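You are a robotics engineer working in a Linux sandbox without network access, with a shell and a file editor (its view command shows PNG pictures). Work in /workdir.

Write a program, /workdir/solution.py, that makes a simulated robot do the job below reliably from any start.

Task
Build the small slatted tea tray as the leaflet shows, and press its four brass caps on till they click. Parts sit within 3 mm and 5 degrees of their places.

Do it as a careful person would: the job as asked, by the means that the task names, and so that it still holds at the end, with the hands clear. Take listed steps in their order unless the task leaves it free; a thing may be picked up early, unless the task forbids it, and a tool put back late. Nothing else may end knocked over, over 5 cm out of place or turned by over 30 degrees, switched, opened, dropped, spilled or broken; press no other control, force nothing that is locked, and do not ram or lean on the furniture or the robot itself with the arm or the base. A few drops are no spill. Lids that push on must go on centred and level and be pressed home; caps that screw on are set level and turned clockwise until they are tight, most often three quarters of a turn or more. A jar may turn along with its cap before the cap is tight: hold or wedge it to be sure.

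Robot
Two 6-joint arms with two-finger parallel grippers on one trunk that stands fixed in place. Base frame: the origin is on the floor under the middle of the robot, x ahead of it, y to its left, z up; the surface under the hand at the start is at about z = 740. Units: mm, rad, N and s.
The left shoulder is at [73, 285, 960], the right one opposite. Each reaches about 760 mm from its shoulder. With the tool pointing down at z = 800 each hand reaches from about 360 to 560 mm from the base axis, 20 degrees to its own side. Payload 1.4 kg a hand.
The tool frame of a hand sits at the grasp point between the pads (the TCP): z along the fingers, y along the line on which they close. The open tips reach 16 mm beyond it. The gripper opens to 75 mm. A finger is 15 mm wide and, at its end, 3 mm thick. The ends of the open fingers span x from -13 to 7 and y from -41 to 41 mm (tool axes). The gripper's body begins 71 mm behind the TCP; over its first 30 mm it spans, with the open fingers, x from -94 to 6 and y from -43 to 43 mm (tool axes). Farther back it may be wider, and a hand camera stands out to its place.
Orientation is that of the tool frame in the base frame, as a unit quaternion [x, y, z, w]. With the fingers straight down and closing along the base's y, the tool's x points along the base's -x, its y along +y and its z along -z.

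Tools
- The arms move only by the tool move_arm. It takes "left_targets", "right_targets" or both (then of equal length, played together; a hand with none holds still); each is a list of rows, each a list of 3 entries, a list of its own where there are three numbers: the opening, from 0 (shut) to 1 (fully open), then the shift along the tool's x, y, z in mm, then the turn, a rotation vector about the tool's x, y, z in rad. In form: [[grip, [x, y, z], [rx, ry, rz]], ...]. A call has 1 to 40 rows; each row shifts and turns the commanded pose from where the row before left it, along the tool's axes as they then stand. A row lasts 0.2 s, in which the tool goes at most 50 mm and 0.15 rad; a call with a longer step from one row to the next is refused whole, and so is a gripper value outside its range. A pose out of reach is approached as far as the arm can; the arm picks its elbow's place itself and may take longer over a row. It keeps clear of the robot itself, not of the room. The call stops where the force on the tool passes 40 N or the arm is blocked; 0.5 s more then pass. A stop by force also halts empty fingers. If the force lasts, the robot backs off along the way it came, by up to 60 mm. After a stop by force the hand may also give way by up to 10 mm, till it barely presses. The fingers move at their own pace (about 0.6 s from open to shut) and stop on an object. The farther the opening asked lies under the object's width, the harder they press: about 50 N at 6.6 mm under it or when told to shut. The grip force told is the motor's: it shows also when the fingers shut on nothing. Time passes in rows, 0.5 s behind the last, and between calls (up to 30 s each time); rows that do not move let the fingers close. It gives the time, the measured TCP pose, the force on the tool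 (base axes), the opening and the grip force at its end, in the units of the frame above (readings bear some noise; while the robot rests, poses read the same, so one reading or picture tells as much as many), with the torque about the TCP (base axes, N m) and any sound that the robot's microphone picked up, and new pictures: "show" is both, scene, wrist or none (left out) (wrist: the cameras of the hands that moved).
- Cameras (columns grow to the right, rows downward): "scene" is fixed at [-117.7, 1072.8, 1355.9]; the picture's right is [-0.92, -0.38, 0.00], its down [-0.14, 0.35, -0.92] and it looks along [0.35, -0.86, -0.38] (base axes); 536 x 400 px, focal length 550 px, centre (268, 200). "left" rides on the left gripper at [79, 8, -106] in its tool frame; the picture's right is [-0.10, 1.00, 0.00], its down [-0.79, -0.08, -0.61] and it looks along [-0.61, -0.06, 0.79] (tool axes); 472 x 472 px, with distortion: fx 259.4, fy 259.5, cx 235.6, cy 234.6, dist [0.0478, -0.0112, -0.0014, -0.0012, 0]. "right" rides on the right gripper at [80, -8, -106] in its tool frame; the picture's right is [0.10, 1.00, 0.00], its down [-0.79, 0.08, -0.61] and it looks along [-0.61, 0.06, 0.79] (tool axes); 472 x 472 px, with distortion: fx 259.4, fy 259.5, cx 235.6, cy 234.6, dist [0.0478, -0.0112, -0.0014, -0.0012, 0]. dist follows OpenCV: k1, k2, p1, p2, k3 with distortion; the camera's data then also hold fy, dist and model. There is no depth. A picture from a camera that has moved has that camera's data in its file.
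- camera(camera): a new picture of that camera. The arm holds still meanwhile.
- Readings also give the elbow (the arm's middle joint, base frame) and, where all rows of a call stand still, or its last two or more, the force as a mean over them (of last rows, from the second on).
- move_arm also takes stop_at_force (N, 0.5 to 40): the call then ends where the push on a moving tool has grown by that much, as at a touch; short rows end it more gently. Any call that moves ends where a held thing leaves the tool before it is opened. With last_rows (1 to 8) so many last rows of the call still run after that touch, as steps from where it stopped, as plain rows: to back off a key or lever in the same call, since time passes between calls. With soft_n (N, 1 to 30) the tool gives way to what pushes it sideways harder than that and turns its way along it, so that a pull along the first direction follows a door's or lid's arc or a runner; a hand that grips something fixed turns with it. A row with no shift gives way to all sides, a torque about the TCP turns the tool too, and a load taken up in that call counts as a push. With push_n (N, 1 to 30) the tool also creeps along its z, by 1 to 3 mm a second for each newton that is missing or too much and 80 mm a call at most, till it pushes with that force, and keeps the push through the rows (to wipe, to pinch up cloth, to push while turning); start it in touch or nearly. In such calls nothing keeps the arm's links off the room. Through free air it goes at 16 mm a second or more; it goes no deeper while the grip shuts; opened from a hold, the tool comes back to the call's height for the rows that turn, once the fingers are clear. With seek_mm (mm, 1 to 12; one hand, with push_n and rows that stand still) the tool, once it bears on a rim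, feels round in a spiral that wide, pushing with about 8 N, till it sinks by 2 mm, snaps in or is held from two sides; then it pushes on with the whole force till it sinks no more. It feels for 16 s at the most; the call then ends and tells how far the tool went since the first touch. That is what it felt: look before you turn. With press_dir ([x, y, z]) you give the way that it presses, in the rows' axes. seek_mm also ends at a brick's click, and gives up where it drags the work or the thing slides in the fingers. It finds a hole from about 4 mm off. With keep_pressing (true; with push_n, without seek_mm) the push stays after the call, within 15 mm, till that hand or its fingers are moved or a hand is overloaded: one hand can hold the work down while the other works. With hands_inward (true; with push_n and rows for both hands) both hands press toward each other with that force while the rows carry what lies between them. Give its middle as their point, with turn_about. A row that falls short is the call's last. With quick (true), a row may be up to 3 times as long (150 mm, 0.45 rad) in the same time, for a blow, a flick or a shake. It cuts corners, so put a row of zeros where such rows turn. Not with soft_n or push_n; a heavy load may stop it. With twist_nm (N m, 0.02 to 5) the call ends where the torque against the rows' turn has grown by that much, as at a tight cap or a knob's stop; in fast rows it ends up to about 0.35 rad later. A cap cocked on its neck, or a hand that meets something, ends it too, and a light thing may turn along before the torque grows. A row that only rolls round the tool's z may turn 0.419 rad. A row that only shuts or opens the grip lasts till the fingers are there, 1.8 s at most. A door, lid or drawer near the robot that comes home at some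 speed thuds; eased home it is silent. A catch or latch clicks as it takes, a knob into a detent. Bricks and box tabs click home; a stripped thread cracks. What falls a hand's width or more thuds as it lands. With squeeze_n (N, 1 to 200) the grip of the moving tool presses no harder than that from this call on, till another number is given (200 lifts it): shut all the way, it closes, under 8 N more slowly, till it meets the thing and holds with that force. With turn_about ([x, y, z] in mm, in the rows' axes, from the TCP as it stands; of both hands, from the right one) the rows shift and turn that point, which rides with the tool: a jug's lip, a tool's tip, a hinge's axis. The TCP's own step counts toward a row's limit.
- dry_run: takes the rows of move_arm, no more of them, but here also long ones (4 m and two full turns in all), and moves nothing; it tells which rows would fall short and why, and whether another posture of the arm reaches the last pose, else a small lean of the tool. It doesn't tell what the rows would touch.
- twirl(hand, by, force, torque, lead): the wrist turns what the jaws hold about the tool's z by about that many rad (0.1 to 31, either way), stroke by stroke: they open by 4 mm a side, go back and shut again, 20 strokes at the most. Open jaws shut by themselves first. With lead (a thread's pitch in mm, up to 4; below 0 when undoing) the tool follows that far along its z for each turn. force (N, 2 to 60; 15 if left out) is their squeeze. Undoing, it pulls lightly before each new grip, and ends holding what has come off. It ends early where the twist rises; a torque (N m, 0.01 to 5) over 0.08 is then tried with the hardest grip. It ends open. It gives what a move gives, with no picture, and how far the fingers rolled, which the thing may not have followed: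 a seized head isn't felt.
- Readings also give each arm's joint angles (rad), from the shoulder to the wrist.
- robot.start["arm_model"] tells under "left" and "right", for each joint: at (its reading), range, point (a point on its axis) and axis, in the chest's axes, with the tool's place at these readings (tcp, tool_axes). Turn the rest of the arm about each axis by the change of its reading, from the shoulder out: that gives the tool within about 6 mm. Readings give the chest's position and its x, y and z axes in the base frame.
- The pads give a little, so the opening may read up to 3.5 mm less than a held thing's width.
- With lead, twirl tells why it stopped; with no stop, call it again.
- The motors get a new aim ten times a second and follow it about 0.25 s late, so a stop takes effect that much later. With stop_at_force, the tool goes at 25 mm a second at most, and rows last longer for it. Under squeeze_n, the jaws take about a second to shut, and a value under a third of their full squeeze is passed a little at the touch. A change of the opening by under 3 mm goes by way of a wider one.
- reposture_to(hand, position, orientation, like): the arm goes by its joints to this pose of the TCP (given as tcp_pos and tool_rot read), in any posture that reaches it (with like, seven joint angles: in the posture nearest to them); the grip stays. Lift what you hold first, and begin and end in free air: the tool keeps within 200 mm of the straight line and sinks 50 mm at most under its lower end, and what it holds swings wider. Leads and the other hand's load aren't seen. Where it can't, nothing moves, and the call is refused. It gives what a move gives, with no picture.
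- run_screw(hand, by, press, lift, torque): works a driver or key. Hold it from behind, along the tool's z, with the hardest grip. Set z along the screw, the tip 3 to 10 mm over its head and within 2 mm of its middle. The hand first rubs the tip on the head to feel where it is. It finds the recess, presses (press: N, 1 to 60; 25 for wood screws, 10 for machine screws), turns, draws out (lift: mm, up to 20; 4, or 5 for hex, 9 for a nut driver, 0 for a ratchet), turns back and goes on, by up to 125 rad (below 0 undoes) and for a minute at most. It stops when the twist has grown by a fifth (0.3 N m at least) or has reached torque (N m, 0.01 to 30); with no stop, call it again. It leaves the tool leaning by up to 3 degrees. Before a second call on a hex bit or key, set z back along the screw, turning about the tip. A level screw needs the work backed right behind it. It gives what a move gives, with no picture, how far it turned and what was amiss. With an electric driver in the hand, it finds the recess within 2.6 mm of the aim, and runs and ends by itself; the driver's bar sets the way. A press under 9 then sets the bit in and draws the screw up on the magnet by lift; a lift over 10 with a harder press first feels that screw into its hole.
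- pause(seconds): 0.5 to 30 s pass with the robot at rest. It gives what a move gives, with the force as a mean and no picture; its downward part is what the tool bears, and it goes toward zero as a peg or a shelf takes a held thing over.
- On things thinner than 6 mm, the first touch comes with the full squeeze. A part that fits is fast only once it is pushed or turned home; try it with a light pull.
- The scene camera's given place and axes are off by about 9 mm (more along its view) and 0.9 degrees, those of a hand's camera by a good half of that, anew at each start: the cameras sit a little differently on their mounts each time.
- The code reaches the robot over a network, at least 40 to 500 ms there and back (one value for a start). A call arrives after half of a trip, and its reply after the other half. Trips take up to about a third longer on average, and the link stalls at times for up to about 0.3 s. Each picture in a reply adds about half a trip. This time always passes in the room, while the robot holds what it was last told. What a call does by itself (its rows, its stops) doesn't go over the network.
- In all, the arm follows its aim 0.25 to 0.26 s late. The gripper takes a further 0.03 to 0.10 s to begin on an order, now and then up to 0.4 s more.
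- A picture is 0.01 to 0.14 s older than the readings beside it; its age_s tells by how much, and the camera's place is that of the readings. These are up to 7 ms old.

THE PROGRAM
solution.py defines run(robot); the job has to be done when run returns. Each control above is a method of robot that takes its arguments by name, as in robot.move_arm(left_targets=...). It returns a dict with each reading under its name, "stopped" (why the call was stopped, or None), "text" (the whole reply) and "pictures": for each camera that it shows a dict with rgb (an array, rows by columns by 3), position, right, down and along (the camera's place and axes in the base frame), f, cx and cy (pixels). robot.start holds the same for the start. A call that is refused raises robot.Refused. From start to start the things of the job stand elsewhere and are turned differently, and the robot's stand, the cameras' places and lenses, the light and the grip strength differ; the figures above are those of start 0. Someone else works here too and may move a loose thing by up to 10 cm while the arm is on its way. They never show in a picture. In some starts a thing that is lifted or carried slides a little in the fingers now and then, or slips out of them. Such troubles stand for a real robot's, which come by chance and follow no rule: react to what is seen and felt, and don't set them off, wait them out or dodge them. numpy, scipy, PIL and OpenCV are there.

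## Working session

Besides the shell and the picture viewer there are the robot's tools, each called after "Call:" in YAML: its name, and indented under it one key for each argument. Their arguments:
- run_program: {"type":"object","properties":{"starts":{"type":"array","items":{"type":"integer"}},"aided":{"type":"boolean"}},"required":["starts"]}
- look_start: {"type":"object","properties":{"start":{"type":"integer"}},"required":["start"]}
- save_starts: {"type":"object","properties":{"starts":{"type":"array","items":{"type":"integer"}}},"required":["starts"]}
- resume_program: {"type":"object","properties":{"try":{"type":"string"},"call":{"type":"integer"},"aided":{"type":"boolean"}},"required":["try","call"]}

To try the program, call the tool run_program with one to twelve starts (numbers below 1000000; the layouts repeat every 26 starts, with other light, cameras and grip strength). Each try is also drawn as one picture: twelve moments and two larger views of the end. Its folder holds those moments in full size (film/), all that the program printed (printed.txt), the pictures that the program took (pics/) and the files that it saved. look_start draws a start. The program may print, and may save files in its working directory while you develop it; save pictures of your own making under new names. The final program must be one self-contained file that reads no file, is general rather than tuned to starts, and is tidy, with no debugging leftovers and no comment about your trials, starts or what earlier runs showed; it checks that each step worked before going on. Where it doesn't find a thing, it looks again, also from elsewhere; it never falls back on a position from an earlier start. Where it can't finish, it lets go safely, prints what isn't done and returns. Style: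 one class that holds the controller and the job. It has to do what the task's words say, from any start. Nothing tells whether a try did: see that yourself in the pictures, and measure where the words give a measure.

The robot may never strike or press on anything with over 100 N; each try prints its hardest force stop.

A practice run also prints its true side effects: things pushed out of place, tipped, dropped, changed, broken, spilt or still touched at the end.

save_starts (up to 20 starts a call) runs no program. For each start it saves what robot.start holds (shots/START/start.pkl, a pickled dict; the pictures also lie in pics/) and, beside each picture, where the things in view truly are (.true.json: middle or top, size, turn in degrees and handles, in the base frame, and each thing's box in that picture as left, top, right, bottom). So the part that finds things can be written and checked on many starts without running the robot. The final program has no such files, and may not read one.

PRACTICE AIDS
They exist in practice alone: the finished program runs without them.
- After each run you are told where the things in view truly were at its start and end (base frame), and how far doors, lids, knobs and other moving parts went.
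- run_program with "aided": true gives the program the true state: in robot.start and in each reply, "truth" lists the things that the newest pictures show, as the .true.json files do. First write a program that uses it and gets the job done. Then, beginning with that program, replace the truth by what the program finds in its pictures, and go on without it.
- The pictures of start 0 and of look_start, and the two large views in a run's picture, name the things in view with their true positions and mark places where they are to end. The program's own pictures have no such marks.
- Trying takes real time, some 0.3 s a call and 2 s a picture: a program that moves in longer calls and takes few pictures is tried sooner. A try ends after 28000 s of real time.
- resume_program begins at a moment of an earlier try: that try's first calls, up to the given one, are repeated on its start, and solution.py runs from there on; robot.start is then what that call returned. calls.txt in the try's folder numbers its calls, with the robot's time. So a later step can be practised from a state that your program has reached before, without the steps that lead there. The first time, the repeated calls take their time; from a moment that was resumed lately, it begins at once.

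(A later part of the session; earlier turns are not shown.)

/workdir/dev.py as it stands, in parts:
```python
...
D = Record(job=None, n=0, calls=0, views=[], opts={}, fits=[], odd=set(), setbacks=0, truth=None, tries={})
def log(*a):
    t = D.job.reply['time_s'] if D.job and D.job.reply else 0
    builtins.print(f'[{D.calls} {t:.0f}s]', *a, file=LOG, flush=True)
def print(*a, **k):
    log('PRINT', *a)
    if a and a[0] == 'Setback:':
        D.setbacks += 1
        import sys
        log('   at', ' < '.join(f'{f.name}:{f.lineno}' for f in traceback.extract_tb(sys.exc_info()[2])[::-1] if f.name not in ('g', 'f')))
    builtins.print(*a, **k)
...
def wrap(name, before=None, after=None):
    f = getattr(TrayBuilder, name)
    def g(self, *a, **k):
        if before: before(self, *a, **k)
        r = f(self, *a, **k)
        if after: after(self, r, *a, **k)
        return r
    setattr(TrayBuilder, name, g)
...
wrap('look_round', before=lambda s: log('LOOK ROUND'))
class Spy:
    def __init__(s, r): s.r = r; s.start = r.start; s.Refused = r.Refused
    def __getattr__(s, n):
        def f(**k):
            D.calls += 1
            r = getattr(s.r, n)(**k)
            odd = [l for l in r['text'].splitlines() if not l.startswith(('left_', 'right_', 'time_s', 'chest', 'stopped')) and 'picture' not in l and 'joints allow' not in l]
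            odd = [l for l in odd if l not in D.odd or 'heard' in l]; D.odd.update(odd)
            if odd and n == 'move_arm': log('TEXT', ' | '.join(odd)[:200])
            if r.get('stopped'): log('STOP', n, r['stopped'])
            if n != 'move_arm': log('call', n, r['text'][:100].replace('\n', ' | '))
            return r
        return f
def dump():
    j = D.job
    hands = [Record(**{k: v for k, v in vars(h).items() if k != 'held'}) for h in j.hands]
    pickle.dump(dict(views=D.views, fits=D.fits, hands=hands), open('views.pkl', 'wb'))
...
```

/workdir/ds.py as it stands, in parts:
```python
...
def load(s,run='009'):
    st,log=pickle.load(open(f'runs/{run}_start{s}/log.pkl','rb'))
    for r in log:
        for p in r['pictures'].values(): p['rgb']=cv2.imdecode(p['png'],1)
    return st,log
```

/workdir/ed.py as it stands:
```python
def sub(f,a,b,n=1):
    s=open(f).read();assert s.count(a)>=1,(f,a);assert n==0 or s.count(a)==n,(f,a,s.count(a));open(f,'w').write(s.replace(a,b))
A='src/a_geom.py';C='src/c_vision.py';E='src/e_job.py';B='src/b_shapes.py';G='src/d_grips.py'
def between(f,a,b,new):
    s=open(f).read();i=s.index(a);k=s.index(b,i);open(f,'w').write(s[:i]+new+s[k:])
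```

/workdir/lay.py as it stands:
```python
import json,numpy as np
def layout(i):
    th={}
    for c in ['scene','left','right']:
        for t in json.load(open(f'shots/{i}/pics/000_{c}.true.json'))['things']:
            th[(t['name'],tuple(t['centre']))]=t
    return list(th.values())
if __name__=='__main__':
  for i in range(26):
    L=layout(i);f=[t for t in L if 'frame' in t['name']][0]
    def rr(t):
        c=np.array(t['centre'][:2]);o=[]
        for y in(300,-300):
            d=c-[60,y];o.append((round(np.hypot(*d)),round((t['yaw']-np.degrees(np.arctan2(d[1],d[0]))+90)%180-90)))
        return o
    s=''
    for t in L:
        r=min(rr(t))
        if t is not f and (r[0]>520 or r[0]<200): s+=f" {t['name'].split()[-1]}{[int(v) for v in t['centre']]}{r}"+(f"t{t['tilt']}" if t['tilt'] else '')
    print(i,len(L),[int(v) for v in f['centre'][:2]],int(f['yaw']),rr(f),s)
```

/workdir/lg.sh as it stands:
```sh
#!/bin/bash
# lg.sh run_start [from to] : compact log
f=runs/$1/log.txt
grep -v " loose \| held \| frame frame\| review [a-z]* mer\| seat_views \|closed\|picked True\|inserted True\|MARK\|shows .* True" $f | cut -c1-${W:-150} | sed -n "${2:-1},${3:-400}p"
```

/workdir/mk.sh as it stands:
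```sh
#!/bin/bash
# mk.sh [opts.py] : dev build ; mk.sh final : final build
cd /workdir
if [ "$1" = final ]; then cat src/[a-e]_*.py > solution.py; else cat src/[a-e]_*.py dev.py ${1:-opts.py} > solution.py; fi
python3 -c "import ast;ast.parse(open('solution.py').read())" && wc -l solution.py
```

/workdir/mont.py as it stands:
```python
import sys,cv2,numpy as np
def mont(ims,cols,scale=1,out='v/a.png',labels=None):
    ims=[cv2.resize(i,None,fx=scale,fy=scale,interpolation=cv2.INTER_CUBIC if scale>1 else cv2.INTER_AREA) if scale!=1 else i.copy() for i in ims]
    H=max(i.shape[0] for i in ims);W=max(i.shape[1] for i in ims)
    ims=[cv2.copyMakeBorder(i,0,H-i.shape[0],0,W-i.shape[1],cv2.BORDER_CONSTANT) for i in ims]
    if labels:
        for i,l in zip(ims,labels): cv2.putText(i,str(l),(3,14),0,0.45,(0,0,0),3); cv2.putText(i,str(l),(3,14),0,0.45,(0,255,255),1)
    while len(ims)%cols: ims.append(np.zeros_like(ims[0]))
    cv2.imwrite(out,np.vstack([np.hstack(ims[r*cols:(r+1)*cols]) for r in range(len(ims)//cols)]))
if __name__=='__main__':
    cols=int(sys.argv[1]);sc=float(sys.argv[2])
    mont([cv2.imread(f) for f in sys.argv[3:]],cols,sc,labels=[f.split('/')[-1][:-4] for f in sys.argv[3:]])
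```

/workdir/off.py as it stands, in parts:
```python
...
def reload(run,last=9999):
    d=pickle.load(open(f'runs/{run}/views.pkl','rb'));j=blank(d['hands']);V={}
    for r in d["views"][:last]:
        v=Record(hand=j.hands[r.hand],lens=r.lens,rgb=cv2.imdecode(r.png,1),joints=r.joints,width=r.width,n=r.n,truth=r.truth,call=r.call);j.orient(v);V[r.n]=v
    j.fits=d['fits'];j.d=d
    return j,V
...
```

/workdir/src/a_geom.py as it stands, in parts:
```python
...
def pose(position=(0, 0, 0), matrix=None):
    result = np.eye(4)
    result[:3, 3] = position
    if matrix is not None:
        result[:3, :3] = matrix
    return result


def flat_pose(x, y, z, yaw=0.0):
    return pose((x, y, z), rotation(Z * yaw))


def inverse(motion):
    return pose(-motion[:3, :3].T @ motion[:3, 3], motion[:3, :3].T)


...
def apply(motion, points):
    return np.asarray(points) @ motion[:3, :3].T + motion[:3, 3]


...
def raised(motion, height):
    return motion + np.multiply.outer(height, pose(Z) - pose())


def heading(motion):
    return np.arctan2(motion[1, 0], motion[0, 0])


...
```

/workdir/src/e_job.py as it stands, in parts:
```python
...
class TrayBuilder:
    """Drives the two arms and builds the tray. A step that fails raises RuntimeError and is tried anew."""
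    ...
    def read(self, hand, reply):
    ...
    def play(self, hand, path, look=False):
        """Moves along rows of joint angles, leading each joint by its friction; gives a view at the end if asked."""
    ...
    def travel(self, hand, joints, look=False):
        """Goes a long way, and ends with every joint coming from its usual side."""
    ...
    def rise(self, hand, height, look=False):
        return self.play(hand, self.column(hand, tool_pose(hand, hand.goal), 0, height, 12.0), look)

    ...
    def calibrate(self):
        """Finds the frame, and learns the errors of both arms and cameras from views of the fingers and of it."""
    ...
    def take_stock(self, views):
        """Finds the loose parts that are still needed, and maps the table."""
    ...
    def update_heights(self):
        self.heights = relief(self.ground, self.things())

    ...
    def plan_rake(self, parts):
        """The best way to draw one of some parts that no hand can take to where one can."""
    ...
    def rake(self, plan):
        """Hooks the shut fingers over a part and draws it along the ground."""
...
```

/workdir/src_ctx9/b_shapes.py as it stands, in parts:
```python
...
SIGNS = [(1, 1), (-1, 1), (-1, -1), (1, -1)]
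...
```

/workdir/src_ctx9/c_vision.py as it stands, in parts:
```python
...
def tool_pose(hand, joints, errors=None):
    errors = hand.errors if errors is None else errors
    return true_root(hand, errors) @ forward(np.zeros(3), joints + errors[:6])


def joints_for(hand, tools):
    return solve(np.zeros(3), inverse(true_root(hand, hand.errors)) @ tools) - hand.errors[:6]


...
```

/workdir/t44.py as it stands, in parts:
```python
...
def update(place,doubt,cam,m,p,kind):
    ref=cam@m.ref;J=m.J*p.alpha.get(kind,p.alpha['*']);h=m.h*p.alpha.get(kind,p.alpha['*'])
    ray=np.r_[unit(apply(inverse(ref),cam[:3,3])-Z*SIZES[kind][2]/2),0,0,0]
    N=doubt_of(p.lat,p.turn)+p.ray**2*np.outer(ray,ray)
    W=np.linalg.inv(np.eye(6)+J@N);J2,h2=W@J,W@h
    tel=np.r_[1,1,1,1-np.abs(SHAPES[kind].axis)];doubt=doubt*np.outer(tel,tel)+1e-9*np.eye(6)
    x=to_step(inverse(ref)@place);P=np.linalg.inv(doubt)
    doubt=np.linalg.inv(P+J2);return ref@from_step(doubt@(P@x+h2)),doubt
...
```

```bash
cd /workdir && grep -n "RAKE\|raked\|Setback\|   at \|STOP\|PUT DOWN\|GRASP\|DRAG\|picked False\|inserted False\|enter cap\|enter bea\|press\|TEXT\|closed 1[67]" runs/032_start5/log.txt | cut -c1-140 | grep -v "GRASP slat.*cost [0-3]\."
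```

```text
3:[50 153s] GRASP pan right cost 0.0 direct True at [ 487.4 -392.2  744. ] tool [ 0.   0.  22.3] lean 0.0 side 0.0
63:[83 284s] GRASP bearer left cost 0.0 direct True at [523.7 295.8 748.6] tool [ 0.   0.  19.3] lean 0.0 side 0.0
74:[100 327s]   enter bearer #0 shift [ 1.1 -1.3] depth 13.3 F [-2. -0. -0.]
102:[111 369s] GRASP bearer left cost 0.1 direct True at [477.9 231.3 748.3] tool [-0.9  0.  19.7] lean -6.0 side 0.0
113:[128 411s]   enter bearer #0 shift [-0.2  1.4] depth 5.1 F [ 6. -6. -0.]
116:[134 428s]   enter bearer #1 shift [0.3 1.1] depth 10.5 F [ 6. -6.  0.]
305:[252 755s]   inserted False
306:[252 755s] PUT DOWN slat
347:[280 830s] GRASP slat right cost 12.8 direct False at [169.9 245.9 738.1] tool [-77.8  -4.3  20.5] lean -16.0 side 28.0
351:[290 857s] PRINT Setback: the slat has left the fingers
352:[290 857s]    at check_grip:1544 < observe_held:1531 < pick:1735 < fetch:2000 < fill_seats:2026 < build:2038
353:[291 857s] STOP move_arm stopped in row 2 (right hand): the held thing left the tool; the commanded pose is now the measured one
356:[293 859s] PRINT Setback: the right arm stopped: stopped in row 2 (right hand): the held thing left the tool; the commanded pose is now 
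357:[293 859s]    at play:1221 < rise:1327 < empty_hands:1819 < build:2035
361:[313 929s] RAKE slat left [162.4 238.9 739.7] to [174.4 240.2 739.7] tool z [ 0.  -0.8 -0.6]
365:[319 954s]   raked [170.2 237.3 740.6] | err [-5.7 -0.6  0.6]
366:[319 954s] GRASP slat right cost 18.7 direct True at [170.2 237.3 740.6] tool [-43.7  -4.3  20.5] lean -21.0 side 28.0
404:[345 1027s] GRASP rail right cost 0.8 direct True at [ 240.1 -513.2  741. ] tool [-0.9  0.  16.7] lean 6.0 side 0.0
407:[349 1040s] PRINT Setback: the rail is not where it was
408:[349 1040s]    at observe_loose:1518 < grasp:1716 < pick:1734 < fetch:2000 < fill_seats:2026 < build:2038
412:[369 1107s] GRASP rail right cost 0.6 direct True at [ 253.4 -603.8  740.4] tool [ 0.9 -0.  17.7] lean -6.0 side 0.0
471:[396 1204s] GRASP rail right cost 6.0 direct False at [ 229.9 -374.7  741.5] tool [ 3.7  0.  16.8] lean 24.0 side 0.0
477:[403 1222s] PUT DOWN rail
478:[404 1222s] STOP move_arm stopped in row 14 (right hand): the held thing left the tool; the commanded pose is now the measured one
481:[406 1227s] PRINT Setback: the right arm stopped: stopped in row 14 (right hand): the held thing left the tool; the commanded pose is no
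482:[406 1227s]    at play:1221 < travel:1294 < put_down:1759 < fetch:2006 < fill_seats:2026 < build:2038
486:[426 1295s] GRASP rail right cost 3.4 direct True at [ 324.8 -339.3  747.9] tool [ 3.7 -1.  18.7] lean -24.0 side -8.0
525:[454 1396s] GRASP cap right cost 0.0 direct True at [ 356.  -212.1  748.3] tool [ 0.   0.  19.1] lean 0.0 side 0.0
535:[468 1431s]   enter cap #0 shift [-0.5  0.7] depth 6.0 F [0. 0. 1.]
536:[470 1433s] TEXT heard: snap
537:[471 1436s]   press True
544:[477 1464s] GRASP cap right cost 0.3 direct True at [ 449.4 -170.4  740.9] tool [ 0.9  0.  18.5] lean 6.0 side 0.0
554:[494 1505s]   enter cap #0 shift [ 0.7 -1.6] depth 9.4 F [-8. -4.  1.]
555:[495 1505s] TEXT heard: snap
556:[496 1508s]   press True
563:[502 1529s] GRASP cap left cost 1.5 direct True at [ 436.1 -110.7  741.1] tool [-1.8 -0.5 17.7] lean 12.0 side 0.0
573:[525 1595s]   enter cap #0 shift [-1.8  9.7] depth 3.6 F [3. 0. 6.]
574:[528 1600s]   press False
576:[535 1616s]   enter cap #1 shift [2.3 9.4] depth 5.0 F [-0.  1.  8.]
577:[538 1621s]   press False
579:[545 1638s]   enter cap #2 shift [-5.2  8. ] depth 2.6 F [ 3. -1.  8.]
580:[549 1644s]   press False
582:[556 1660s]   enter cap #3 shift [-1.  13.6] depth 10.3 F [ 4. -1.  6.]
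583:[560 1667s]   press False
585:[567 1684s]   enter cap #4 shift [-2.   2.9] depth 2.8 F [2. 0. 9.]
586:[571 1690s]   press False
587:[572 1691s]   inserted False
588:[572 1691s] PUT DOWN cap
591:[578 1702s] GRASP cap left cost 0.2 direct True at [431.7 148.  747.9] tool [ 0.   0.  19.1] lean 0.0 side 0.0
601:[597 1742s]   enter cap #4 shift [0.5 4. ] depth 2.4 F [-1.  2.  6.]
602:[601 1749s]   press False
604:[608 1765s]   enter cap #5 shift [5.2 3.2] depth 2.8 F [-0.  1.  7.]
605:[612 1771s]   press False
607:[619 1788s]   enter cap #6 shift [-7.6  7.1] depth 3.6 F [-7.  3.  4.]
608:[623 1794s]   press False
610:[630 1810s]   enter cap #7 shift [2.1 9.9] depth 4.0 F [-1.  2.  5.]
611:[634 1817s]   press False
613:[641 1834s]   enter cap #8 shift [-3.8  1.7] depth 2.7 F [ 3. -1.  9.]
614:[645 1840s]   press False
615:[646 1841s]   inserted False
616:[646 1841s] PUT DOWN cap
619:[652 1853s] GRASP cap left cost 0.1 direct True at [433.9 147.9 748. ] tool [ 0.   0.  19.1] lean 0.0 side 0.0
629:[671 1893s]   enter cap #8 shift [-0.1  5.2] depth 2.2 F [-6.  3.  5.]
630:[675 1900s]   press False
632:[682 1916s]   enter cap #9 shift [1.3 3. ] depth 2.3 F [ 3. -2.  8.]
633:[686 1922s]   press False
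635:[693 1938s]   enter cap #10 shift [-2.9 10.1] depth 5.0 F [ 3. -2.  6.]
636:[697 1945s]   press False
638:[704 1961s]   enter cap #11 shift [3.5 9. ] depth 5.2 F [4. 0. 9.]
639:[708 1968s]   press False
641:[715 1984s]   enter cap #12 shift [-5.5  5. ] depth 2.3 F [0. 2. 6.]
642:[719 1990s]   press False
643:[720 1991s]   inserted False
644:[720 1991s] PUT DOWN cap
647:[726 2003s] GRASP cap left cost 0.1 direct True at [434.8 149.2 748.2] tool [ 0.   0.  19.1] lean 0.0 side 0.0
657:[742 2036s]   enter cap #12 shift [-0.3  4.7] depth 2.5 F [-2.  1.  5.]
658:[746 2043s]   press False
660:[753 2059s]   enter cap #13 shift [ 0.9 13.2] depth 8.6 F [ 4. -1.  6.]
661:[757 2066s]   press False
663:[764 2082s]   enter cap #14 shift [-1.5 -0.3] depth 7.9 F [-1.  2.  3.]
664:[765 2082s] TEXT heard: snap
665:[766 2085s]   press True
672:[773 2113s] GRASP cap left cost 2.2 direct True at [ 208.4 -142.8  740.7] tool [ 2.7  0.7 18.2] lean 18.0 side 0.0
682:[795 2169s]   enter cap #0 shift [1. 0.] depth 7.0 F [-0. -1.  3.]
683:[796 2169s] TEXT heard: snap
684:[797 2172s]   press True
```

```bash
cd /workdir && sed -n '563,579p;647,665p' runs/032_start5/log.txt | cut -c1-190; sed -n '347,351p;366,372p' runs/032_start5/log.txt | cut -c1-190;  sed -n '296,306p' runs/032_start5/log.txt | cut -c1-190
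```

```text
[502 1529s] GRASP cap left cost 1.5 direct True at [ 436.1 -110.7  741.1] tool [-1.8 -0.5 17.7] lean 12.0 side 0.0
[504 1544s]   v262 loose cap mer 0.93 sup 0.90 s0 n 17 moved [ 0.9  0.3 -1.1] [-0.  0.  0.] sd [0.6 0.3 2.2] | err [-0.  -0.4 -1.1] 
[509 1554s]   v263 loose cap mer 0.93 sup 0.90 s0 n 14 moved [-0.2  0.2  1.2] [-0.  0. -0.] sd [0.6 0.3 1.7] | err [-0.2 -0.2  0.2] 
[515 1564s]   closed 14.7 hold [4.5 0.7 2.4] [  34.4   -0.5 -162.5]
[516 1566s]   v264 held cap mer 0.57 sup 0.57 s0 n 7 moved [ 0.1 -0.  -0.1] [-0. -0. -0.] sd [0.7 0.4 1.6] | err [ 0.6 -0.4  3. ] 
[516 1566s]   picked True tips 3.5
[516 1566s] INSERT cap [-107.  -52.   58.] q [-0.37, 0.99, 1.02, 1.07, -0.22, 1.64]
[518 1577s]   v265 held cap mer 0.74 sup 0.77 s0 n 7 moved [-0.2 -0.  -0. ] [-0.  0. -0.] sd [0.2 0.2 0.3] | err [ 0.4  2.6 -0.1] 
[518 1577s]   v265 frame frame mer 0.81 sup 0.71 s0 n 416 moved [ 1.2 -2.1 -0.9] [ 0.  -0.1  0.2] sd [0.1 0.1 0.2] | err [0.1 2.3 0.6] 
[521 1582s]   v266 frame frame mer 0.76 sup 0.63 s0 n 349 moved [0.5 0.1 0.4] [-0.2  0.  -0.1] sd [0.1 0.1 0.2] | err [-0.5  2.1  1. ] 
[525 1595s]   enter cap #0 shift [-1.8  9.7] depth 3.6 F [3. 0. 6.]
[528 1600s]   press False
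[531 1604s]   v267 frame frame mer 0.86 sup 0.79 s0 n 366 moved [-0.1  0.3  0.6] [ 0.1 -0.1  0.2] sd [0.1 0.1 0.2] | err [-0.3  1.9  1.5] 
[535 1616s]   enter cap #1 shift [2.3 9.4] depth 5.0 F [-0.  1.  8.]
[538 1621s]   press False
[541 1625s]   v268 frame frame mer 0.84 sup 0.76 s0 n 366 moved [ 0.  -0.5 -0. ] [ 0.1 -0.  -0.1] sd [0.1 0.1 0.2] | err [-0.3  2.4  1.5] 
[545 1638s]   enter cap #2 shift [-5.2  8. ] depth 2.6 F [ 3. -1.  8.]
[726 2003s] GRASP cap left cost 0.1 direct True at [434.8 149.2 748.2] tool [ 0.   0.  19.1] lean 0.0 side 0.0
[727 2005s]   v295 loose cap mer 0.94 sup 1.00 s0 n 18 moved [-0.5 -0.2 -0.5] [-0. -0.  0.] sd [0.9 0.3 2.1] | err [-0.3  2.6 -0.5] 
[729 2008s]   v296 loose cap mer 0.96 sup 0.97 s0 n 20 moved [0.3 0.2 0.2] [-0. -0.  0.] sd [0.8 0.2 1.5] | err [-0.3  2.9 -0.2] 
[733 2015s]   closed 14.5 hold [-0.3  0.2  1.5] [ 1.   0.  -0.3]
[734 2016s]   v297 held cap mer 0.88 sup 1.00 s0 n 7 moved [-0.1 -0.1  0.2] [-0. -0.  0.] sd [0.8 0.4 1.3] | err [-0.9  2.5  1.5] 
[734 2016s]   picked True tips 2.9
[734 2016s] INSERT cap [-107.  -52.   58.] q [-0.44, 0.98, 0.98, 1.12, -0.0, 1.7]
[735 2020s]   v298 held cap mer 0.93 sup 1.00 s0 n 7 moved [ 0. -0. -0.] [-0. -0.  0.] sd [0.3 0.2 0.2] | err [0.  1.9 1. ] 
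[735 2020s]   v298 frame frame mer 0.84 sup 0.77 s0 n 352 moved [-0.4  0.5  0.4] [0.1 0.1 0. ] sd [0.1 0.1 0.2] | err [0.1 1.8 1.1] 
[738 2024s]   v299 frame frame mer 0.77 sup 0.66 s0 n 305 moved [ 0.1 -0.3  0.4] [0.  0.1 0. ] sd [0.1 0.1 0.2] | err [-0.   2.1  1.4] 
[742 2036s]   enter cap #12 shift [-0.3  4.7] depth 2.5 F [-2.  1.  5.]
[746 2043s]   press False
[749 2047s]   v300 frame frame mer 0.78 sup 0.67 s0 n 309 moved [ 0.6  0.5 -0.7] [-0.1 -0.  -0. ] sd [0.1 0.1 0.2] | err [-0.7  1.6  0.8] 
[753 2059s]   enter cap #13 shift [ 0.9 13.2] depth 8.6 F [ 4. -1.  6.]
[757 2066s]   press False
[760 2070s]   v301 frame frame mer 0.77 sup 0.66 s0 n 314 moved [ 0.1 -0.6 -0.2] [-0.1  0.  -0.1] sd [0.1 0.1 0.2] | err [-0.8  2.2  0.6] 
[764 2082s]   enter cap #14 shift [-1.5 -0.3] depth 7.9 F [-1.  2.  3.]
[765 2082s] TEXT heard: snap
[766 2085s]   press True
[280 830s] GRASP slat right cost 12.8 direct False at [169.9 245.9 738.1] tool [-77.8  -4.3  20.5] lean -16.0 side 28.0
[282 842s]   v139 loose slat mer 0.94 sup 0.91 s0 n 100 moved [4.5 2.4 2.1] [ 0.5 -0.1 -0.3] sd [1.3 0.6 1.2] | err [-3.9  6.1  2.1] 
[285 848s]   v140 loose slat mer 0.86 sup 0.84 s0 n 85 moved [-0.2  0.1  0.3] [ 0.1 -0.1  0.1] sd [1.  0.5 0.8] | err [-4.   5.8  2.5] 
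[289 855s]   closed 12.6 hold [-0.8  6.2 -2.3] [26.6 -0.3 -8.7]
[290 857s] PRINT Setback: the slat has left the fingers
[319 954s] GRASP slat right cost 18.7 direct True at [170.2 237.3 740.6] tool [-43.7  -4.3  20.5] lean -21.0 side 28.0
[321 966s]   v163 loose slat mer 0.91 sup 0.86 s0 n 98 moved [ 5.5 -3.   2.8] [ 1.  -0.1 -0.4] sd [1.2 0.6 1.1] | err [-3.4  5.2  2.8] 
[324 971s]   v164 loose slat mer 0.78 sup 0.76 s0 n 97 moved [-0.5  0.4  0.4] [ 0.1 -0.1  0. ] sd [0.9 0.4 0.7] | err [-3.7  4.7  3.2] 
[329 980s]   closed 12.6 hold [-4.2  6.  -0.4] [ 25.6  -0.5 -11.5]
[330 982s]   v165 held slat mer 0.94 sup 0.90 s0 n 66 moved [ 0.8 -2.1  0.9] [-3.3 -0.9 -1.5] sd [1.  0.3 0.7] | err [1.2 1.9 5. ] 
[330 982s]   picked True tips 9.4
[330 982s] INSERT slat [ 0.  10.5 32. ] q [0.81, 0.56, 1.8, 0.5, -0.26, -0.85]
[238 729s]   v122 loose slat mer 0.90 sup 0.90 s0 n 114 moved [1.3 2.5 2.3] [ 0.7 -0.1  0.1] sd [0.9 0.3 1.2] | err [-2.7  4.4  2.3] 
[241 734s]   v123 loose slat mer 0.84 sup 0.76 s0 n 117 moved [-0.2  0.2  0.8] [ 0.5 -0.1  0. ] sd [0.7 0.2 0.8] | err [-2.8  4.3  3.1] 
[247 745s]   closed 13.0 hold [2.3 0.9 2.5] [ 7.8  0.7 -2.5]
[248 746s]   v124 held slat mer 0.98 sup 0.97 s0 n 62 moved [ 0.3  0.4 -0. ] [ 1.  -0.3  0.1] sd [0.8 0.2 1. ] | err [-2.6  4.6  4.1] 
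[248 746s]   picked True tips 3.8
[248 746s] INSERT slat [  0.  -10.5  32. ] q [0.8, 0.75, 1.48, 0.78, -0.22, -0.88]
[249 751s]   v125 held slat mer 0.83 sup 0.74 s0 n 72 moved [-0.3 -0.  -0.2] [-0.  0. -0.] sd [0.3 0.2 0.2] | err [ 0.6  2.1 -0.3] 
[249 751s]   v125 frame frame mer 0.79 sup 0.69 s0 n 383 moved [-0.5 -0.5 -1.5] [-0.  -0.1  0.1] sd [0.1 0.1 0.1] | err [-0.8  0.9  0.8] 
[252 755s]   v126 held slat mer 0.94 sup 0.91 s1 n 57 moved [4.6 0.1 2. ] [-0.1  0.7  0.1] sd [1.3 0.3 2. ] | err [4.6 0.9 1. ] 
[252 755s]   inserted False
[252 755s] PUT DOWN slat
```

```bash
cd /workdir && python3 mont.py 2 0.9 runs/032_start5/v299.jpg runs/032_start5/v301.jpg
```

```text
(no output)
```

View /workdir/v/a.png

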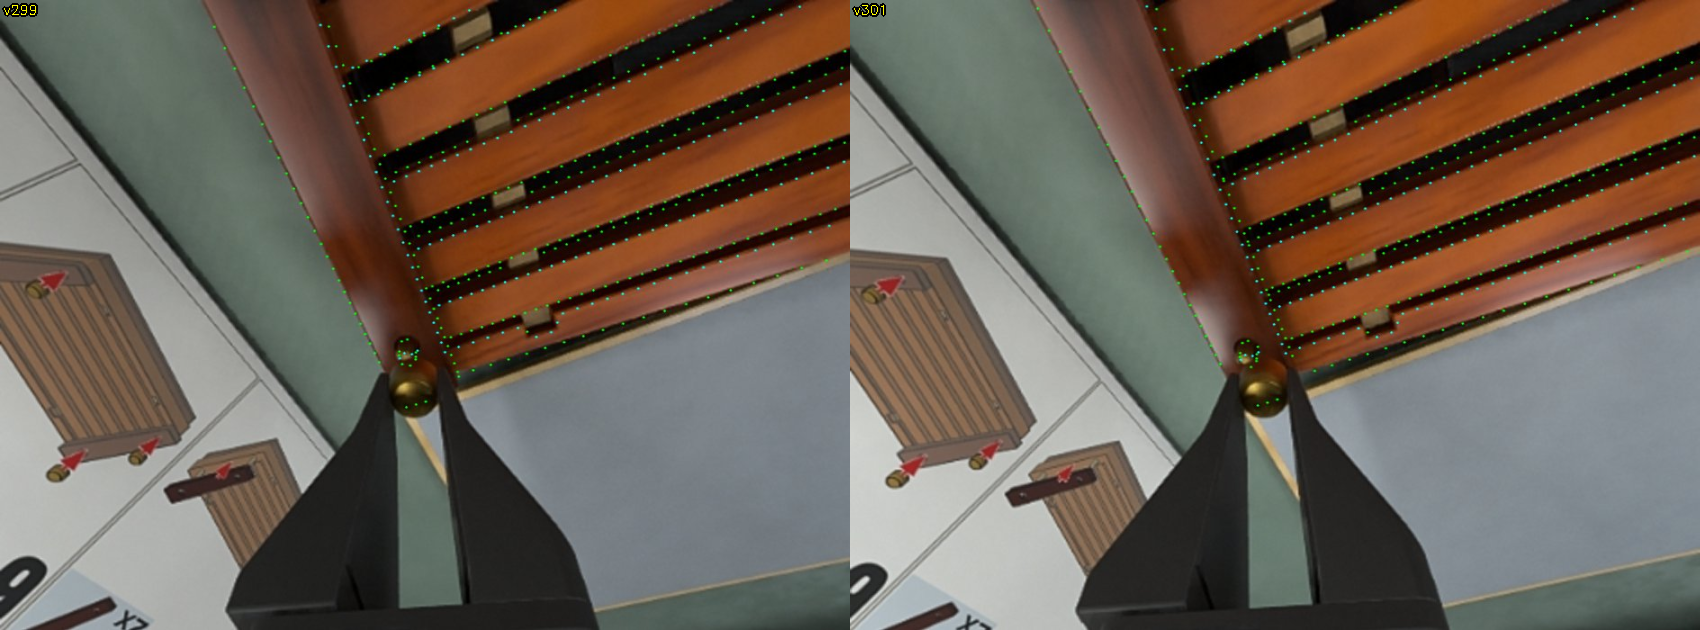

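```bash
cd /workdir && ls runs/032_start5 | grep -v "^v[0-9]" ; sed -n '738,744p' runs/032_start5/calls.txt | cut -c1-260
```

```text
calls.txt
film
film.png
log.txt
pics
printed.txt
solution.py
views.pkl
738 2024.4 s move_arm
739 2027.0 s move_arm
740 2029.1 s move_arm
741 2031.1 s move_arm
742 2036.4 s move_arm
743 2038.1 s move_arm
744 2039.7 s move_arm
```

```bash
cd /workdir && cat > t55.py <<'EOF'
exec(open('off.py').read())
j,V=reload('032_start5')
hold=None
for f in j.fits:
    if f.n<264 or f.n>301: continue
    v=V[f.n];tool=tool_pose(v.hand,v.joints)
    if f.who=='observe_held': hold=inverse(tool)@f.place;print('hold',hold[:3,3],hold[:3,2])
    if f.who=='observe_frame':
        cap=tool@hold;pins=apply(f.place,[(107*a,52*b,66) for a,b in SIGNS]);pin=pins[np.linalg.norm(pins-cap[:3,3],axis=1).argmin()]
        T=[t for t in v.truth if 'cap' in t['name']];t=min(T,key=lambda t:np.linalg.norm(np.array(t['centre'])-cap[:3,3]))
        F=[t for t in v.truth if 'frame' in t['name']][0]
        print(f.n,'believed',cap[:3,3]-pin,'true',np.array(t['centre'])-(495,-56,813),'tilt',t['tilt'],'frame',F['centre'],F['yaw'],np.degrees(heading(f.place)).round(1),'tool y',tool[:2,1],'pin',pin)
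EOF
python3 t55.py
```

```text
hold [-0.62 -0.03 16.96] [ 0.21 -0.   -0.98]
hold [-0.25 -0.03 16.8 ] [ 0.21 -0.01 -0.98]
265 believed [-6.07  6.56 39.45] true [  1. 110.  40.] tilt 2 frame [392.0, 3.0, 773.0] 176.0 176.2 tool y [-0.95  0.31] pin [502.29  50.13 806.49]
266 believed [-8.87  8.45  4.74] true [ -2. 112.   6.] tilt 2 frame [392.0, 3.0, 773.0] 176.0 176.1 tool y [-0.95  0.3 ] pin [501.83  49.58 807.06]
267 believed [-8.12  2.58  6.5 ] true [ -1. 106.   7.] tilt 2 frame [392.0, 3.0, 773.0] 176.0 176.3 tool y [-0.95  0.31] pin [501.92  49.83 807.27]
268 believed [-7.81  2.23  4.92] true [ -1. 106.   6.] tilt 2 frame [392.0, 3.0, 773.0] 176.0 176.2 tool y [-0.95  0.3 ] pin [502.03  50.19 807.11]
269 believed [-10.02   4.39   1.34] true [ -3. 108.   2.] tilt 2 frame [392.0, 3.0, 773.0] 176.0 176.2 tool y [-0.95  0.3 ] pin [501.76  50.41 807.41]
270 believed [-8.29  3.69  8.99] true [ -1. 108.  10.] tilt 2 frame [392.0, 3.0, 773.0] 176.0 176.3 tool y [-0.95  0.3 ] pin [502.05  50.   807.  ]
hold [-0.38 -0.06 16.8 ] [ 0.21 -0.   -0.98]
hold [ 1.05 -0.04 16.27] [ 0.   -0.01 -1.  ]
hold [ 0.86 -0.06 16.61] [ 0.   -0.01 -1.  ]
276 believed [-6.44  0.34 40.2 ] true [  0. 104.  42.] tilt 0 frame [392.0, 3.0, 773.0] 176.0 176.1 tool y [-0.95  0.32] pin [502.31  49.6  807.26]
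277 believed [-1.15  0.24  9.04] true [  5. 104.   9.] tilt 1 frame [392.0, 3.0, 773.0] 176.0 176.0 tool y [-0.95  0.32] pin [501.89  49.59 806.71]
278 believed [-5.    3.23  7.73] true [  1. 106.   9.] tilt 0 frame [392.0, 3.0, 773.0] 176.0 176.0 tool y [-0.94  0.33] pin [501.47  49.56 807.32]
279 believed [-8.21  3.96  5.67] true [ -2. 107.   7.] tilt 1 frame [392.0, 3.0, 773.0] 176.0 175.8 tool y [-0.95  0.33] pin [501.03  49.94 806.88]
280 believed [-8.54  3.48  4.84] true [ -2. 106.   6.] tilt 1 frame [392.0, 3.0, 773.0] 176.0 175.9 tool y [-0.94  0.33] pin [501.84  49.45 807.67]
281 believed [-6.03  1.34 11.44] true [  0. 104.  13.] tilt 0 frame [392.0, 3.0, 773.0] 176.0 176.0 tool y [-0.94  0.33] pin [501.79  49.46 807.16]
hold [ 0.85 -0.05 16.62] [ 0.   -0.01 -1.  ]
hold [-0.1   0.02 18.24] [ 0.   -0.02 -1.  ]
hold [-0.21  0.01 18.42] [ 0.   -0.02 -1.  ]
287 believed [-3.65 -1.65 41.41] true [  3. 102.  42.] tilt 1 frame [392.0, 3.0, 773.0] 176.0 176.1 tool y [-0.95  0.32] pin [502.8   49.23 807.15]
288 believed [-3.64  2.53 10.42] true [  3. 106.  11.] tilt 0 frame [392.0, 3.0, 773.0] 176.0 176.0 tool y [-0.95  0.31] pin [501.69  49.47 807.37]
289 believed [-7.26  3.69  4.79] true [ -1. 107.   5.] tilt 1 frame [392.0, 3.0, 773.0] 176.0 176.0 tool y [-0.95  0.32] pin [501.93  49.26 807.57]
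290 believed [-4.49  2.8  10.5 ] true [  2. 106.  11.] tilt 0 frame [392.0, 3.0, 773.0] 176.0 176.0 tool y [-0.95  0.31] pin [501.63  49.36 807.25]
291 believed [-7.41  3.99  7.01] true [ -1. 107.   7.] tilt 1 frame [392.0, 3.0, 773.0] 176.0 175.9 tool y [-0.95  0.32] pin [502.08  49.13 807.33]
292 believed [-7.08  4.26  5.36] true [  0. 107.   6.] tilt 1 frame [392.0, 3.0, 773.0] 176.0 175.9 tool y [-0.95  0.32] pin [501.89  49.21 807.51]
hold [-0.24 -0.02 18.41] [ 0.   -0.02 -1.  ]
hold [ 0.52  0.03 17.15] [ 0.   -0.02 -1.  ]
hold [ 0.38  0.02 17.36] [ 0.   -0.02 -1.  ]
298 believed [-3.46 -1.29 42.91] true [  4. 102.  43.] tilt 1 frame [392.0, 3.0, 773.0] 176.0 176.0 tool y [-0.95  0.33] pin [502.52  49.23 807.08]
299 believed [-2.37  1.76 10.6 ] true [  5. 105.  11.] tilt 0 frame [392.0, 3.0, 773.0] 176.0 176.0 tool y [-0.95  0.32] pin [502.28  49.58 807.62]
300 believed [-5.27  3.6  10.1 ] true [  1. 107.  10.] tilt 0 frame [392.0, 3.0, 773.0] 176.0 176.0 tool y [-0.95  0.32] pin [501.63  49.   807.02]
301 believed [-5.4   2.39 10.59] true [  1. 106.  11.] tilt 0 frame [392.0, 3.0, 773.0] 176.0 175.9 tool y [-0.95  0.32] pin [501.57  49.31 806.94]
```

```bash
cd /workdir && cat >> t55.py <<'EOF'
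print([h.trim*1e3 for h in j.hands])
prev=None
for f in j.fits:
    if f.n<264 or f.n>301: continue
    v=V[f.n];tool=tool_pose(v.hand,v.joints)
    if f.who=='observe_held': hold=inverse(tool)@f.place
    if f.who=='observe_frame':
        if prev is not None and f.n not in (265,276,287,298):
            cap=tool@hold;pins=apply(prev,[(107*a,52*b,66+16) for a,b in SIGNS]);pin=pins[np.linalg.norm(pins-cap[:3,3],axis=1).argmin()]
            yaw=min((heading(prev)+k*np.pi/12 for k in range(-24,24)),key=lambda y:abs((y-heading(cap)+np.pi)%(2*np.pi)-np.pi))
            g=joints_for(v.hand,flat_pose(*pin,yaw)@inverse(hold));print(f.n,(v.joints-g)*1e3)
        prev=f.place
EOF
python3 t55.py | tail -20
```

```text
301 believed [-5.4   2.39 10.59] true [  1. 106.  11.] tilt 0 frame [392.0, 3.0, 773.0] 176.0 175.9 tool y [-0.95  0.32] pin [501.57  49.31 806.94]
[array([ 13.1 ,  15.09, -25.54, -16.53,  -6.12,  12.8 ]), array([ 0.28, -1.39, -8.15, -0.33,  4.43, -0.67])]
266 [ 7.    4.94 33.01  6.53  3.87 -7.35]
267 [-3.25  2.28 30.57 -2.93  8.01  2.16]
268 [-1.23 12.45 21.5   0.96  1.17  1.46]
269 [-1.02 12.46 32.7   0.69  6.09  3.23]
270 [ 1.16  8.18 15.43 13.69 -2.2   0.53]
277 [  0.42   0.13  30.75 -28.13  -4.02   2.41]
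278 [  1.78  -0.23  31.26 -11.26  -1.59  -5.75]
279 [ -0.52  -1.43  45.06 -12.49   2.68  -0.56]
280 [ -3.09   1.28  37.95 -11.82   5.23   0.04]
281 [-4.37 -3.22 25.29 -3.6   4.83 -0.35]
288 [  1.24 -10.39  40.98 -18.01  -0.77   3.14]
289 [-3.64  5.5  31.49 -7.83 10.7   3.44]
290 [-2.16 -1.87 24.96 -4.64  9.41  4.81]
291 [-1.6  -0.43 34.93 -7.88  7.    3.46]
292 [  0.58   1.59  37.95 -10.97   3.36  -2.79]
299 [  3.25  -3.53  27.01 -14.61  -4.7    1.84]
300 [  0.98  -5.75  36.85 -12.49  -1.61  -1.85]
301 [-0.6  -0.19 21.71 -0.45  2.19  0.87]
```

```bash
cd /workdir && cat > e5.py <<'EOF'
from ed import *
sub('dev.py',"class Spy:",'''_land = TrayBuilder.land
def land(s, hand, tool, *a, **k):
    D.landing = []
    r = _land(s, hand, tool, *a, **k)
    L = D.landing; D.landing = None
    log('    land', ' '.join(f'{e}' for e, q, t in L), 'q', L[-1][1], 'trim', np.round(hand.trim * 1e3).astype(int))
    if D.opts.get('moves'):
        for e, q, t in L: log('       ', e, q, t)
    return r
TrayBuilder.land = land
def a_play2(s, r, hand, path, look=False, **k):
    if getattr(D, 'landing', None) is not None and len(path) > 1:
        D.landing.append((hand.tool[:3, 3] - tool_pose(hand, hand.goal)[:3, 3], np.round((hand.joints - hand.goal) * 1e3).astype(int), np.round(hand.trim * 1e3).astype(int)))
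wrap('play', after=a_play2)
def checkpoint(s, *a, **k):
    if getattr(D, 'ground', None) is not s.ground:
        D.ground, D.ground_at = s.ground, D.calls
        pickle.dump(s.ground, open(f'ground{D.calls}.pkl', 'wb'))
    state = {k: v for k, v in vars(s).items() if k not in ('robot', 'ground', 'heights', 'reply')}
    pickle.dump((state, D.ground_at), open(f'ck{D.calls}.pkl', 'wb'))
wrap('fetch', before=checkpoint)
def restore(s, run, call):
    state, at = pickle.load(open(f'/workdir/runs/{run}/ck{call}.pkl', 'rb'))
    vars(s).update(state); s.ground = pickle.load(open(f'/workdir/runs/{run}/ground{at}.pkl', 'rb')); s.update_heights(); D.calls = call
class Spy:''')
sub('lg.sh','\\|closed','\\|  land \\|closed')
EOF
python3 e5.py; cat > o9.py <<'EOF'
def main(j):
    j.take_stock(j.calibrate())
    h=j.hands[0]
    T=tool_pose(h,np.array([-0.44,0.98,0.98,1.12,0.0,1.7]))
    for T in (raised(T,15),):
        log('T',T[:3,3])
        j.travel(h,joints_for(h,raised(T,45)))
        for k in range(3):
            j.land(h,T,0.5,tries=3)
            j.rise(h,20)
            log('rise',(h.joints-h.goal)*1e3)
        for k in range(3):
            j.land(h,T,0.5,tries=1)
            j.play(h,[h.goal]*5);log('wait',(h.joints-h.goal)*1e3)
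    j.rise(h,60)
    slat=min(j.parts,key=lambda p:p.place[0,3]+1000*(p.kind!='slat'))
    D.opts['moves']=1
    plan=j.plan_rake([slat]) if not j.plan([slat],j.seats[3]) else None
    if plan is None:
        slat.place=pose(X*-6)@slat.place;plan=j.plan_rake([slat]);slat.place=pose(X*6)@slat.place
    j.rake(plan)
OPTS=dict(main=main,moves=1)
EOF
./mk.sh o9.py
```

```text
2236 solution.py
```

Call:
run_program:
  starts: [5]
  aided: true

```text
start 5: the program ran to its end; ended at 210 s after 73 calls; force stops 0; side effects: none; picture: runs/033_start5/film.png
truly, at the start (base frame, mm): tea tray frame middle [392.0, 1.0, 773.0], turned 176.0 degrees; small drip pan middle [484.0, -387.0, 759.0], turned 61.0 degrees; tray slat middle [215.0, 220.0, 755.0], turned -90.0 degrees; tray slat middle [258.0, 220.0, 755.0], turned -90.0 degrees; tray slat middle [331.0, 250.0, 755.0], turned 87.0 degrees; tray slat middle [387.0, 220.0, 755.0], turned -90.0 degrees; tray slat middle [438.0, 292.0, 755.0], turned -87.0 degrees; notched bearer middle [479.0, 228.0, 757.0], turned 92.0 degrees; end rail middle [239.0, -509.0, 746.0], turned 160.0 degrees; notched bearer middle [525.0, 292.0, 757.0], turned -73.0 degrees; end rail middle [227.0, -370.0, 754.0], turned 179.0 degrees; brass cap middle [358.0, -212.0, 755.0], turned 55.0 degrees; brass cap middle [437.0, -110.0, 747.0], turned 77.0 degrees; brass cap middle [449.0, -170.0, 747.0], turned 115.0 degrees; brass cap middle [211.0, -143.0, 747.0], turned -108.0 degrees; slat board middle [365.0, 220.0, 744.0], turned -90.0 degrees
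truly, at the end (base frame, mm): tea tray frame middle [392.0, 1.0, 773.0], turned 176.0 degrees; small drip pan middle [484.0, -387.0, 759.0], turned 61.0 degrees; tray slat middle [215.0, 220.0, 755.0], turned -90.0 degrees; tray slat middle [258.0, 220.0, 755.0], turned -90.0 degrees; tray slat middle [171.0, 244.0, 747.0], turned 96.0 degrees; tray slat middle [331.0, 250.0, 755.0], turned 87.0 degrees; tray slat middle [387.0, 220.0, 755.0], turned -90.0 degrees; tray slat middle [438.0, 292.0, 755.0], turned -87.0 degrees; notched bearer middle [479.0, 228.0, 757.0], turned 92.0 degrees; end rail middle [239.0, -509.0, 746.0], turned 160.0 degrees; notched bearer middle [525.0, 292.0, 757.0], turned -73.0 degrees; end rail middle [227.0, -370.0, 754.0], turned 179.0 degrees; brass cap middle [358.0, -212.0, 755.0], turned 55.0 degrees; brass cap middle [211.0, -143.0, 747.0], turned -108.0 degrees; slat board middle [365.0, 220.0, 744.0], turned -90.0 degrees; pan board middle [360.0, -310.0, 744.0], turned -90.0 degrees
filled --------------- 210.2 73 {}
```

```bash
cd /workdir && awk '/STOCK/{f=1} f' runs/033_start5/log.txt | grep -v "play [0-9]* z.*w 0.[0-9]$" | cut -c1-200; grep "play" runs/033_start5/log.txt | tail -5
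```

```text
[48 149s] STOCK pan[487, -392, 744]:0.84 slat[256, 222, 747]:1.07 slat[330, 252, 747]:1.07 rail[241, -515, 739]:1.05 rail[229, -374, 743]:1.04 slat[215, 223, 746]:0.98 slat[386, 222, 747]:0.97 slat[43
[48 149s] frame [392.    2.5 740.2] 176.5
[48 149s] T [501.8  49.5 841. ]
[52 167s]     land [-0.2  0.2 -1.2] [-2.1 -1.4  1.3] [ 0.3 -1.5  2.6] q [-2 -9  7 -7  0  1] trim [ 1 -4 -2  0  4 -3]
[52 167s]         [-0.2  0.2 -1.2] [ 2  5 -4  4 -4  1] [ 0 -6  0  0  0  0]
[52 167s]         [-2.1 -1.4  1.3] [-4 -8  9 -1 -1  5] [ -1 -10   3  -3   3  -1]
[52 167s]         [ 0.3 -1.5  2.6] [-2 -9  7 -7  0  1] [ 0 -7 -1 -2  4 -3]
[53 168s] rise [ 2.9 -8.2 -9.5  3.1  1.6  2.4]
[56 174s]     land [0.2 0.9 1.1] [ 0.2 -0.5  2.6] [ 0.8 -0.6  1.3] q [  1   8 -19  13  -3  -2] trim [ 1 -4  3 -5  4 -3]
[56 174s]         [0.2 0.9 1.1] [ 1 -4  4  0  2  3] [ 1 -4 -2  0  4 -3]
[56 174s]         [ 0.2 -0.5  2.6] [ 0 -4 -2  3 -2  1] [ 1 -3 -4  0  3 -4]
[56 174s]         [ 0.8 -0.6  1.3] [  1   8 -19  13  -3  -2] [ 1 -2 -3 -1  3 -4]
[57 175s] rise [ 1.2  3.5  4.  -2.3 -1.3 -1.4]
[60 181s]     land [-0.2 -0.2  2.3] [-2.   0.4 -4.6] [-0.8  0.1  0.8] q [ 0 -6  9 -4 -2  1] trim [ 1  1 -8  1  5 -3]
[60 181s]         [-0.2 -0.2  2.3] [ 0 -3 -3  5 -2 -1] [ 1 -4  3 -5  4 -3]
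[60 181s]         [-2.   0.4 -4.6] [ -1  -6  28 -21   1   0] [ 0 -3  4 -7  5 -3]
[60 181s]         [-0.8  0.1  0.8] [ 0 -6  9 -4 -2  1] [ 1 -1 -5  0  5 -3]
[61 182s] rise [ 2.2 -3.8  7.9 -6.  -0.6  1.6]
[62 184s]     land [1.7 1.2 0. ] q [  4   7 -14   7  -2  -4] trim [-1 -2 -4 -1  6 -2]
[62 184s]         [1.7 1.2 0. ] [  4   7 -14   7  -2  -4] [ 1  1 -8  1  5 -3]
[63 186s] wait [  3.7   6.8 -12.8   6.9  -1.6  -3.9]
[64 188s]     land [0.8 0.4 1.4] q [ 2 -1 -4  3 -1  1] trim [-1 -1 -3 -2  6 -2]
[64 188s]         [0.8 0.4 1.4] [ 2 -1 -4  3 -1  1] [-1 -2 -4 -1  6 -2]
[65 189s] wait [ 2.4  2.9 -7.6  3.8 -2.4  0.3]
[66 192s]     land [ 0.8 -1.4  0.4] q [-1  3 -6  0 -2  0] trim [-1 -2 -1 -2  6 -2]
[66 192s]         [ 0.8 -1.4  0.4] [-1  3 -6  0 -2  0] [-1 -1 -3 -2  6 -2]
[67 193s] wait [-0.6  2.8 -5.2 -0.3 -3.3  0.5]
[68 195s] RAKE slat left [170.  245.2 739.6] to [172.9 246.2 739.6] tool z [ 0.  -0.8 -0.6]
[69 202s]   v39 loose slat mer 0.93 sup 0.89 s0 n 91 moved [-0.2  5.   1. ] [ 0.5 -0.   0.6] sd [2.  1.2 1.2] | err [-5.8  0.6  0.7] 
[72 206s]     land [-2.4  0.2  0.5] [-0.9  0.4 -0.8] q [-2  5  1 -2  1 -1] trim [ 2 -5 -3 -5  7  1]
[72 206s]         [-2.4  0.2  0.5] [-4  4  3  4 -1 -4] [-1 -2 -1 -2  6 -2]
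[72 206s]         [-0.9  0.4 -0.8] [-2  5  1 -2  1 -1] [ 2 -5 -3 -5  7  1]
[72 206s]   v40 loose slat mer 0.71 sup 0.56 s0 n 65 moved [-0.1 -0.1 -0. ] [ 0.2 -0.  -0.1] sd [1.8 0.9 0.9] | err [-5.7  0.5  0.6] 
[73 210s]   v41 loose slat mer 0.93 sup 0.89 s0 n 90 moved [-0.2  6.8  0.4] [ 0.4 -0.  -0.4] sd [2.2 1.2 1.2] | err [-4.7  0.4  1. ] 
[73 210s]   raked [166.3 244.4 741. ] | err [-4.7  0.4  1. ]
[73 210s] MEM 228 cpu 16
[73 210s] PRINT filled --------------- 210.2 73 {}
[69 202s]     play 29 z 81.6 off [-1.   0.9  0.8] q [-1.4 -0.   1.7  4.5  4.5 -2.8] F [-0. -1.  1.] w 0.0
[70 204s]     play 7 z 42.1 off [-2.4  0.2  0.5] q [-3.7  4.   2.8  4.1 -0.7 -3.8] F [-1. -0.  1.] w 0.0
[71 206s]     play 6 z 42.1 off [-0.9  0.4 -0.8] q [-1.6  5.4  0.6 -1.6  1.3 -0.8] F [-2.  1.  2.] w 0.0
[72 206s]     play 1 z 42.1 off [-0.7  0.5 -0.8] q [ 0.6  4.8  0.9 -2.   1.1 -1.2] F [-1. -1.  3.] w 0.0
[73 210s]     play 14 z 82.6 off [ 3.   0.6 -0.2] q [ 1.3 -8.  -2.2 -6.1  7.  -0.6] F [-0. -1. -1.] w 0.0
```

```bash
cd /workdir && grep -n "^def \|^[A-Z_, ]* = " src/c_vision.py | cut -c1-150; sed -n '/^UNKNOWNS/,/^def joints_for/p' src/c_vision.py
```

```text
5:IMAGE = ('image', 0)
6:LATEST = Record(view=None, layers={})
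9:def project(lens, points):
19:def rays(lens, pixels):
25:def sample(image, pixels):
31:def ramp(values, low, high):
35:def blurred(image, sigma):
39:def balanced(rgb):
46:def colour_maps(image):
62:def edge_maps(image):
74:def gripper_mask(lens, size, mount, width, margin):
88:def picture_layers(view, key):
104:def hidden(points, eye, boxes):
115:def visible_edges(view, shape, place, blockers=()):
149:def match_scores(view, shape, edges, steps, scale):
165:def search(view, shape, place, doubt, blockers, seed):
188:def edge_offsets(view, edges, reach):
205:def refine(view, shape, place, guess, doubt, blockers):
229:def fit(view, shape, guess, doubts, blockers=()):
250:def tempered(found, guess):
259:def silhouette(view, thing):
269:def dome_shown(view, place):
276:def evidence(view, kind, place):
294:def doubt_of(shift, turn):
299:def loose_doubt(kind):
304:def make_thing(kind, place):
309:def carry(motion):
315:def carried(doubt, motion):
322:CELL = 2.0
323:COLOURS = ('red', 'green', 'tan', 'brass', 'pale', 'black')
326:def table_map(views, height, low, high):
346:def footprint(length, width, yaw, reach):
354:def patch_kernel(length, width, border, yaw):
363:def covered(ground, place, length, width):
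371:def find_patches(ground, layer, length, width, border, count):
388:def disc(diameter):
392:def table_top(ground):
397:def lay_of_land(ground, known):
414:def blocked_cells(ground, known):
423:def ends_shown(ground, part):
429:def best_views(views, kind, place):
443:def overlap(first, second):
453:def cells(ground, layer, points):
463:HAND_SPREAD = np.r_[0.008, 0.008, 0.008, 0.05, 0.03, 0.05, 4, 4, 6, np.radians([0.6] * 3), 2.5, 2.5, 2, 0.007, 0.005]
464:WRIST_SHIFT = np.array([[-240.0, 0, 0], [0, 166.0, -44.0], [44.0, 0, 0]])
465:UNKNOWNS = len(HAND_SPREAD)
466:MODEL_DOUBT = doubt_of(0.8, 0.2)
469:def true_root(hand, errors):
473:def tool_pose(hand, joints, errors=None):
478:def joints_for(hand, tools):
482:def mount_pose(hand, errors=None):
486:def camera_pose(hand, joints, errors=None):
490:def slopes(function, values):
496:def weigh(knowledge, doubt):
501:def expected_place(sighting, unknowns):
508:def unknowns_of(sighting):
517:def adjust(sightings, values, middle, spread):
UNKNOWNS = len(HAND_SPREAD)
MODEL_DOUBT = doubt_of(0.8, 0.2)


def true_root(hand, errors):
    return pose(hand.root + errors[12:15] - WRIST_SHIFT @ errors[3:6], rotation((*errors[15:17], 0)))


def tool_pose(hand, joints, errors=None):
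    errors = hand.errors if errors is None else errors
    return true_root(hand, errors) @ forward(np.zeros(3), joints + errors[:6])


def joints_for(hand, tools):
```

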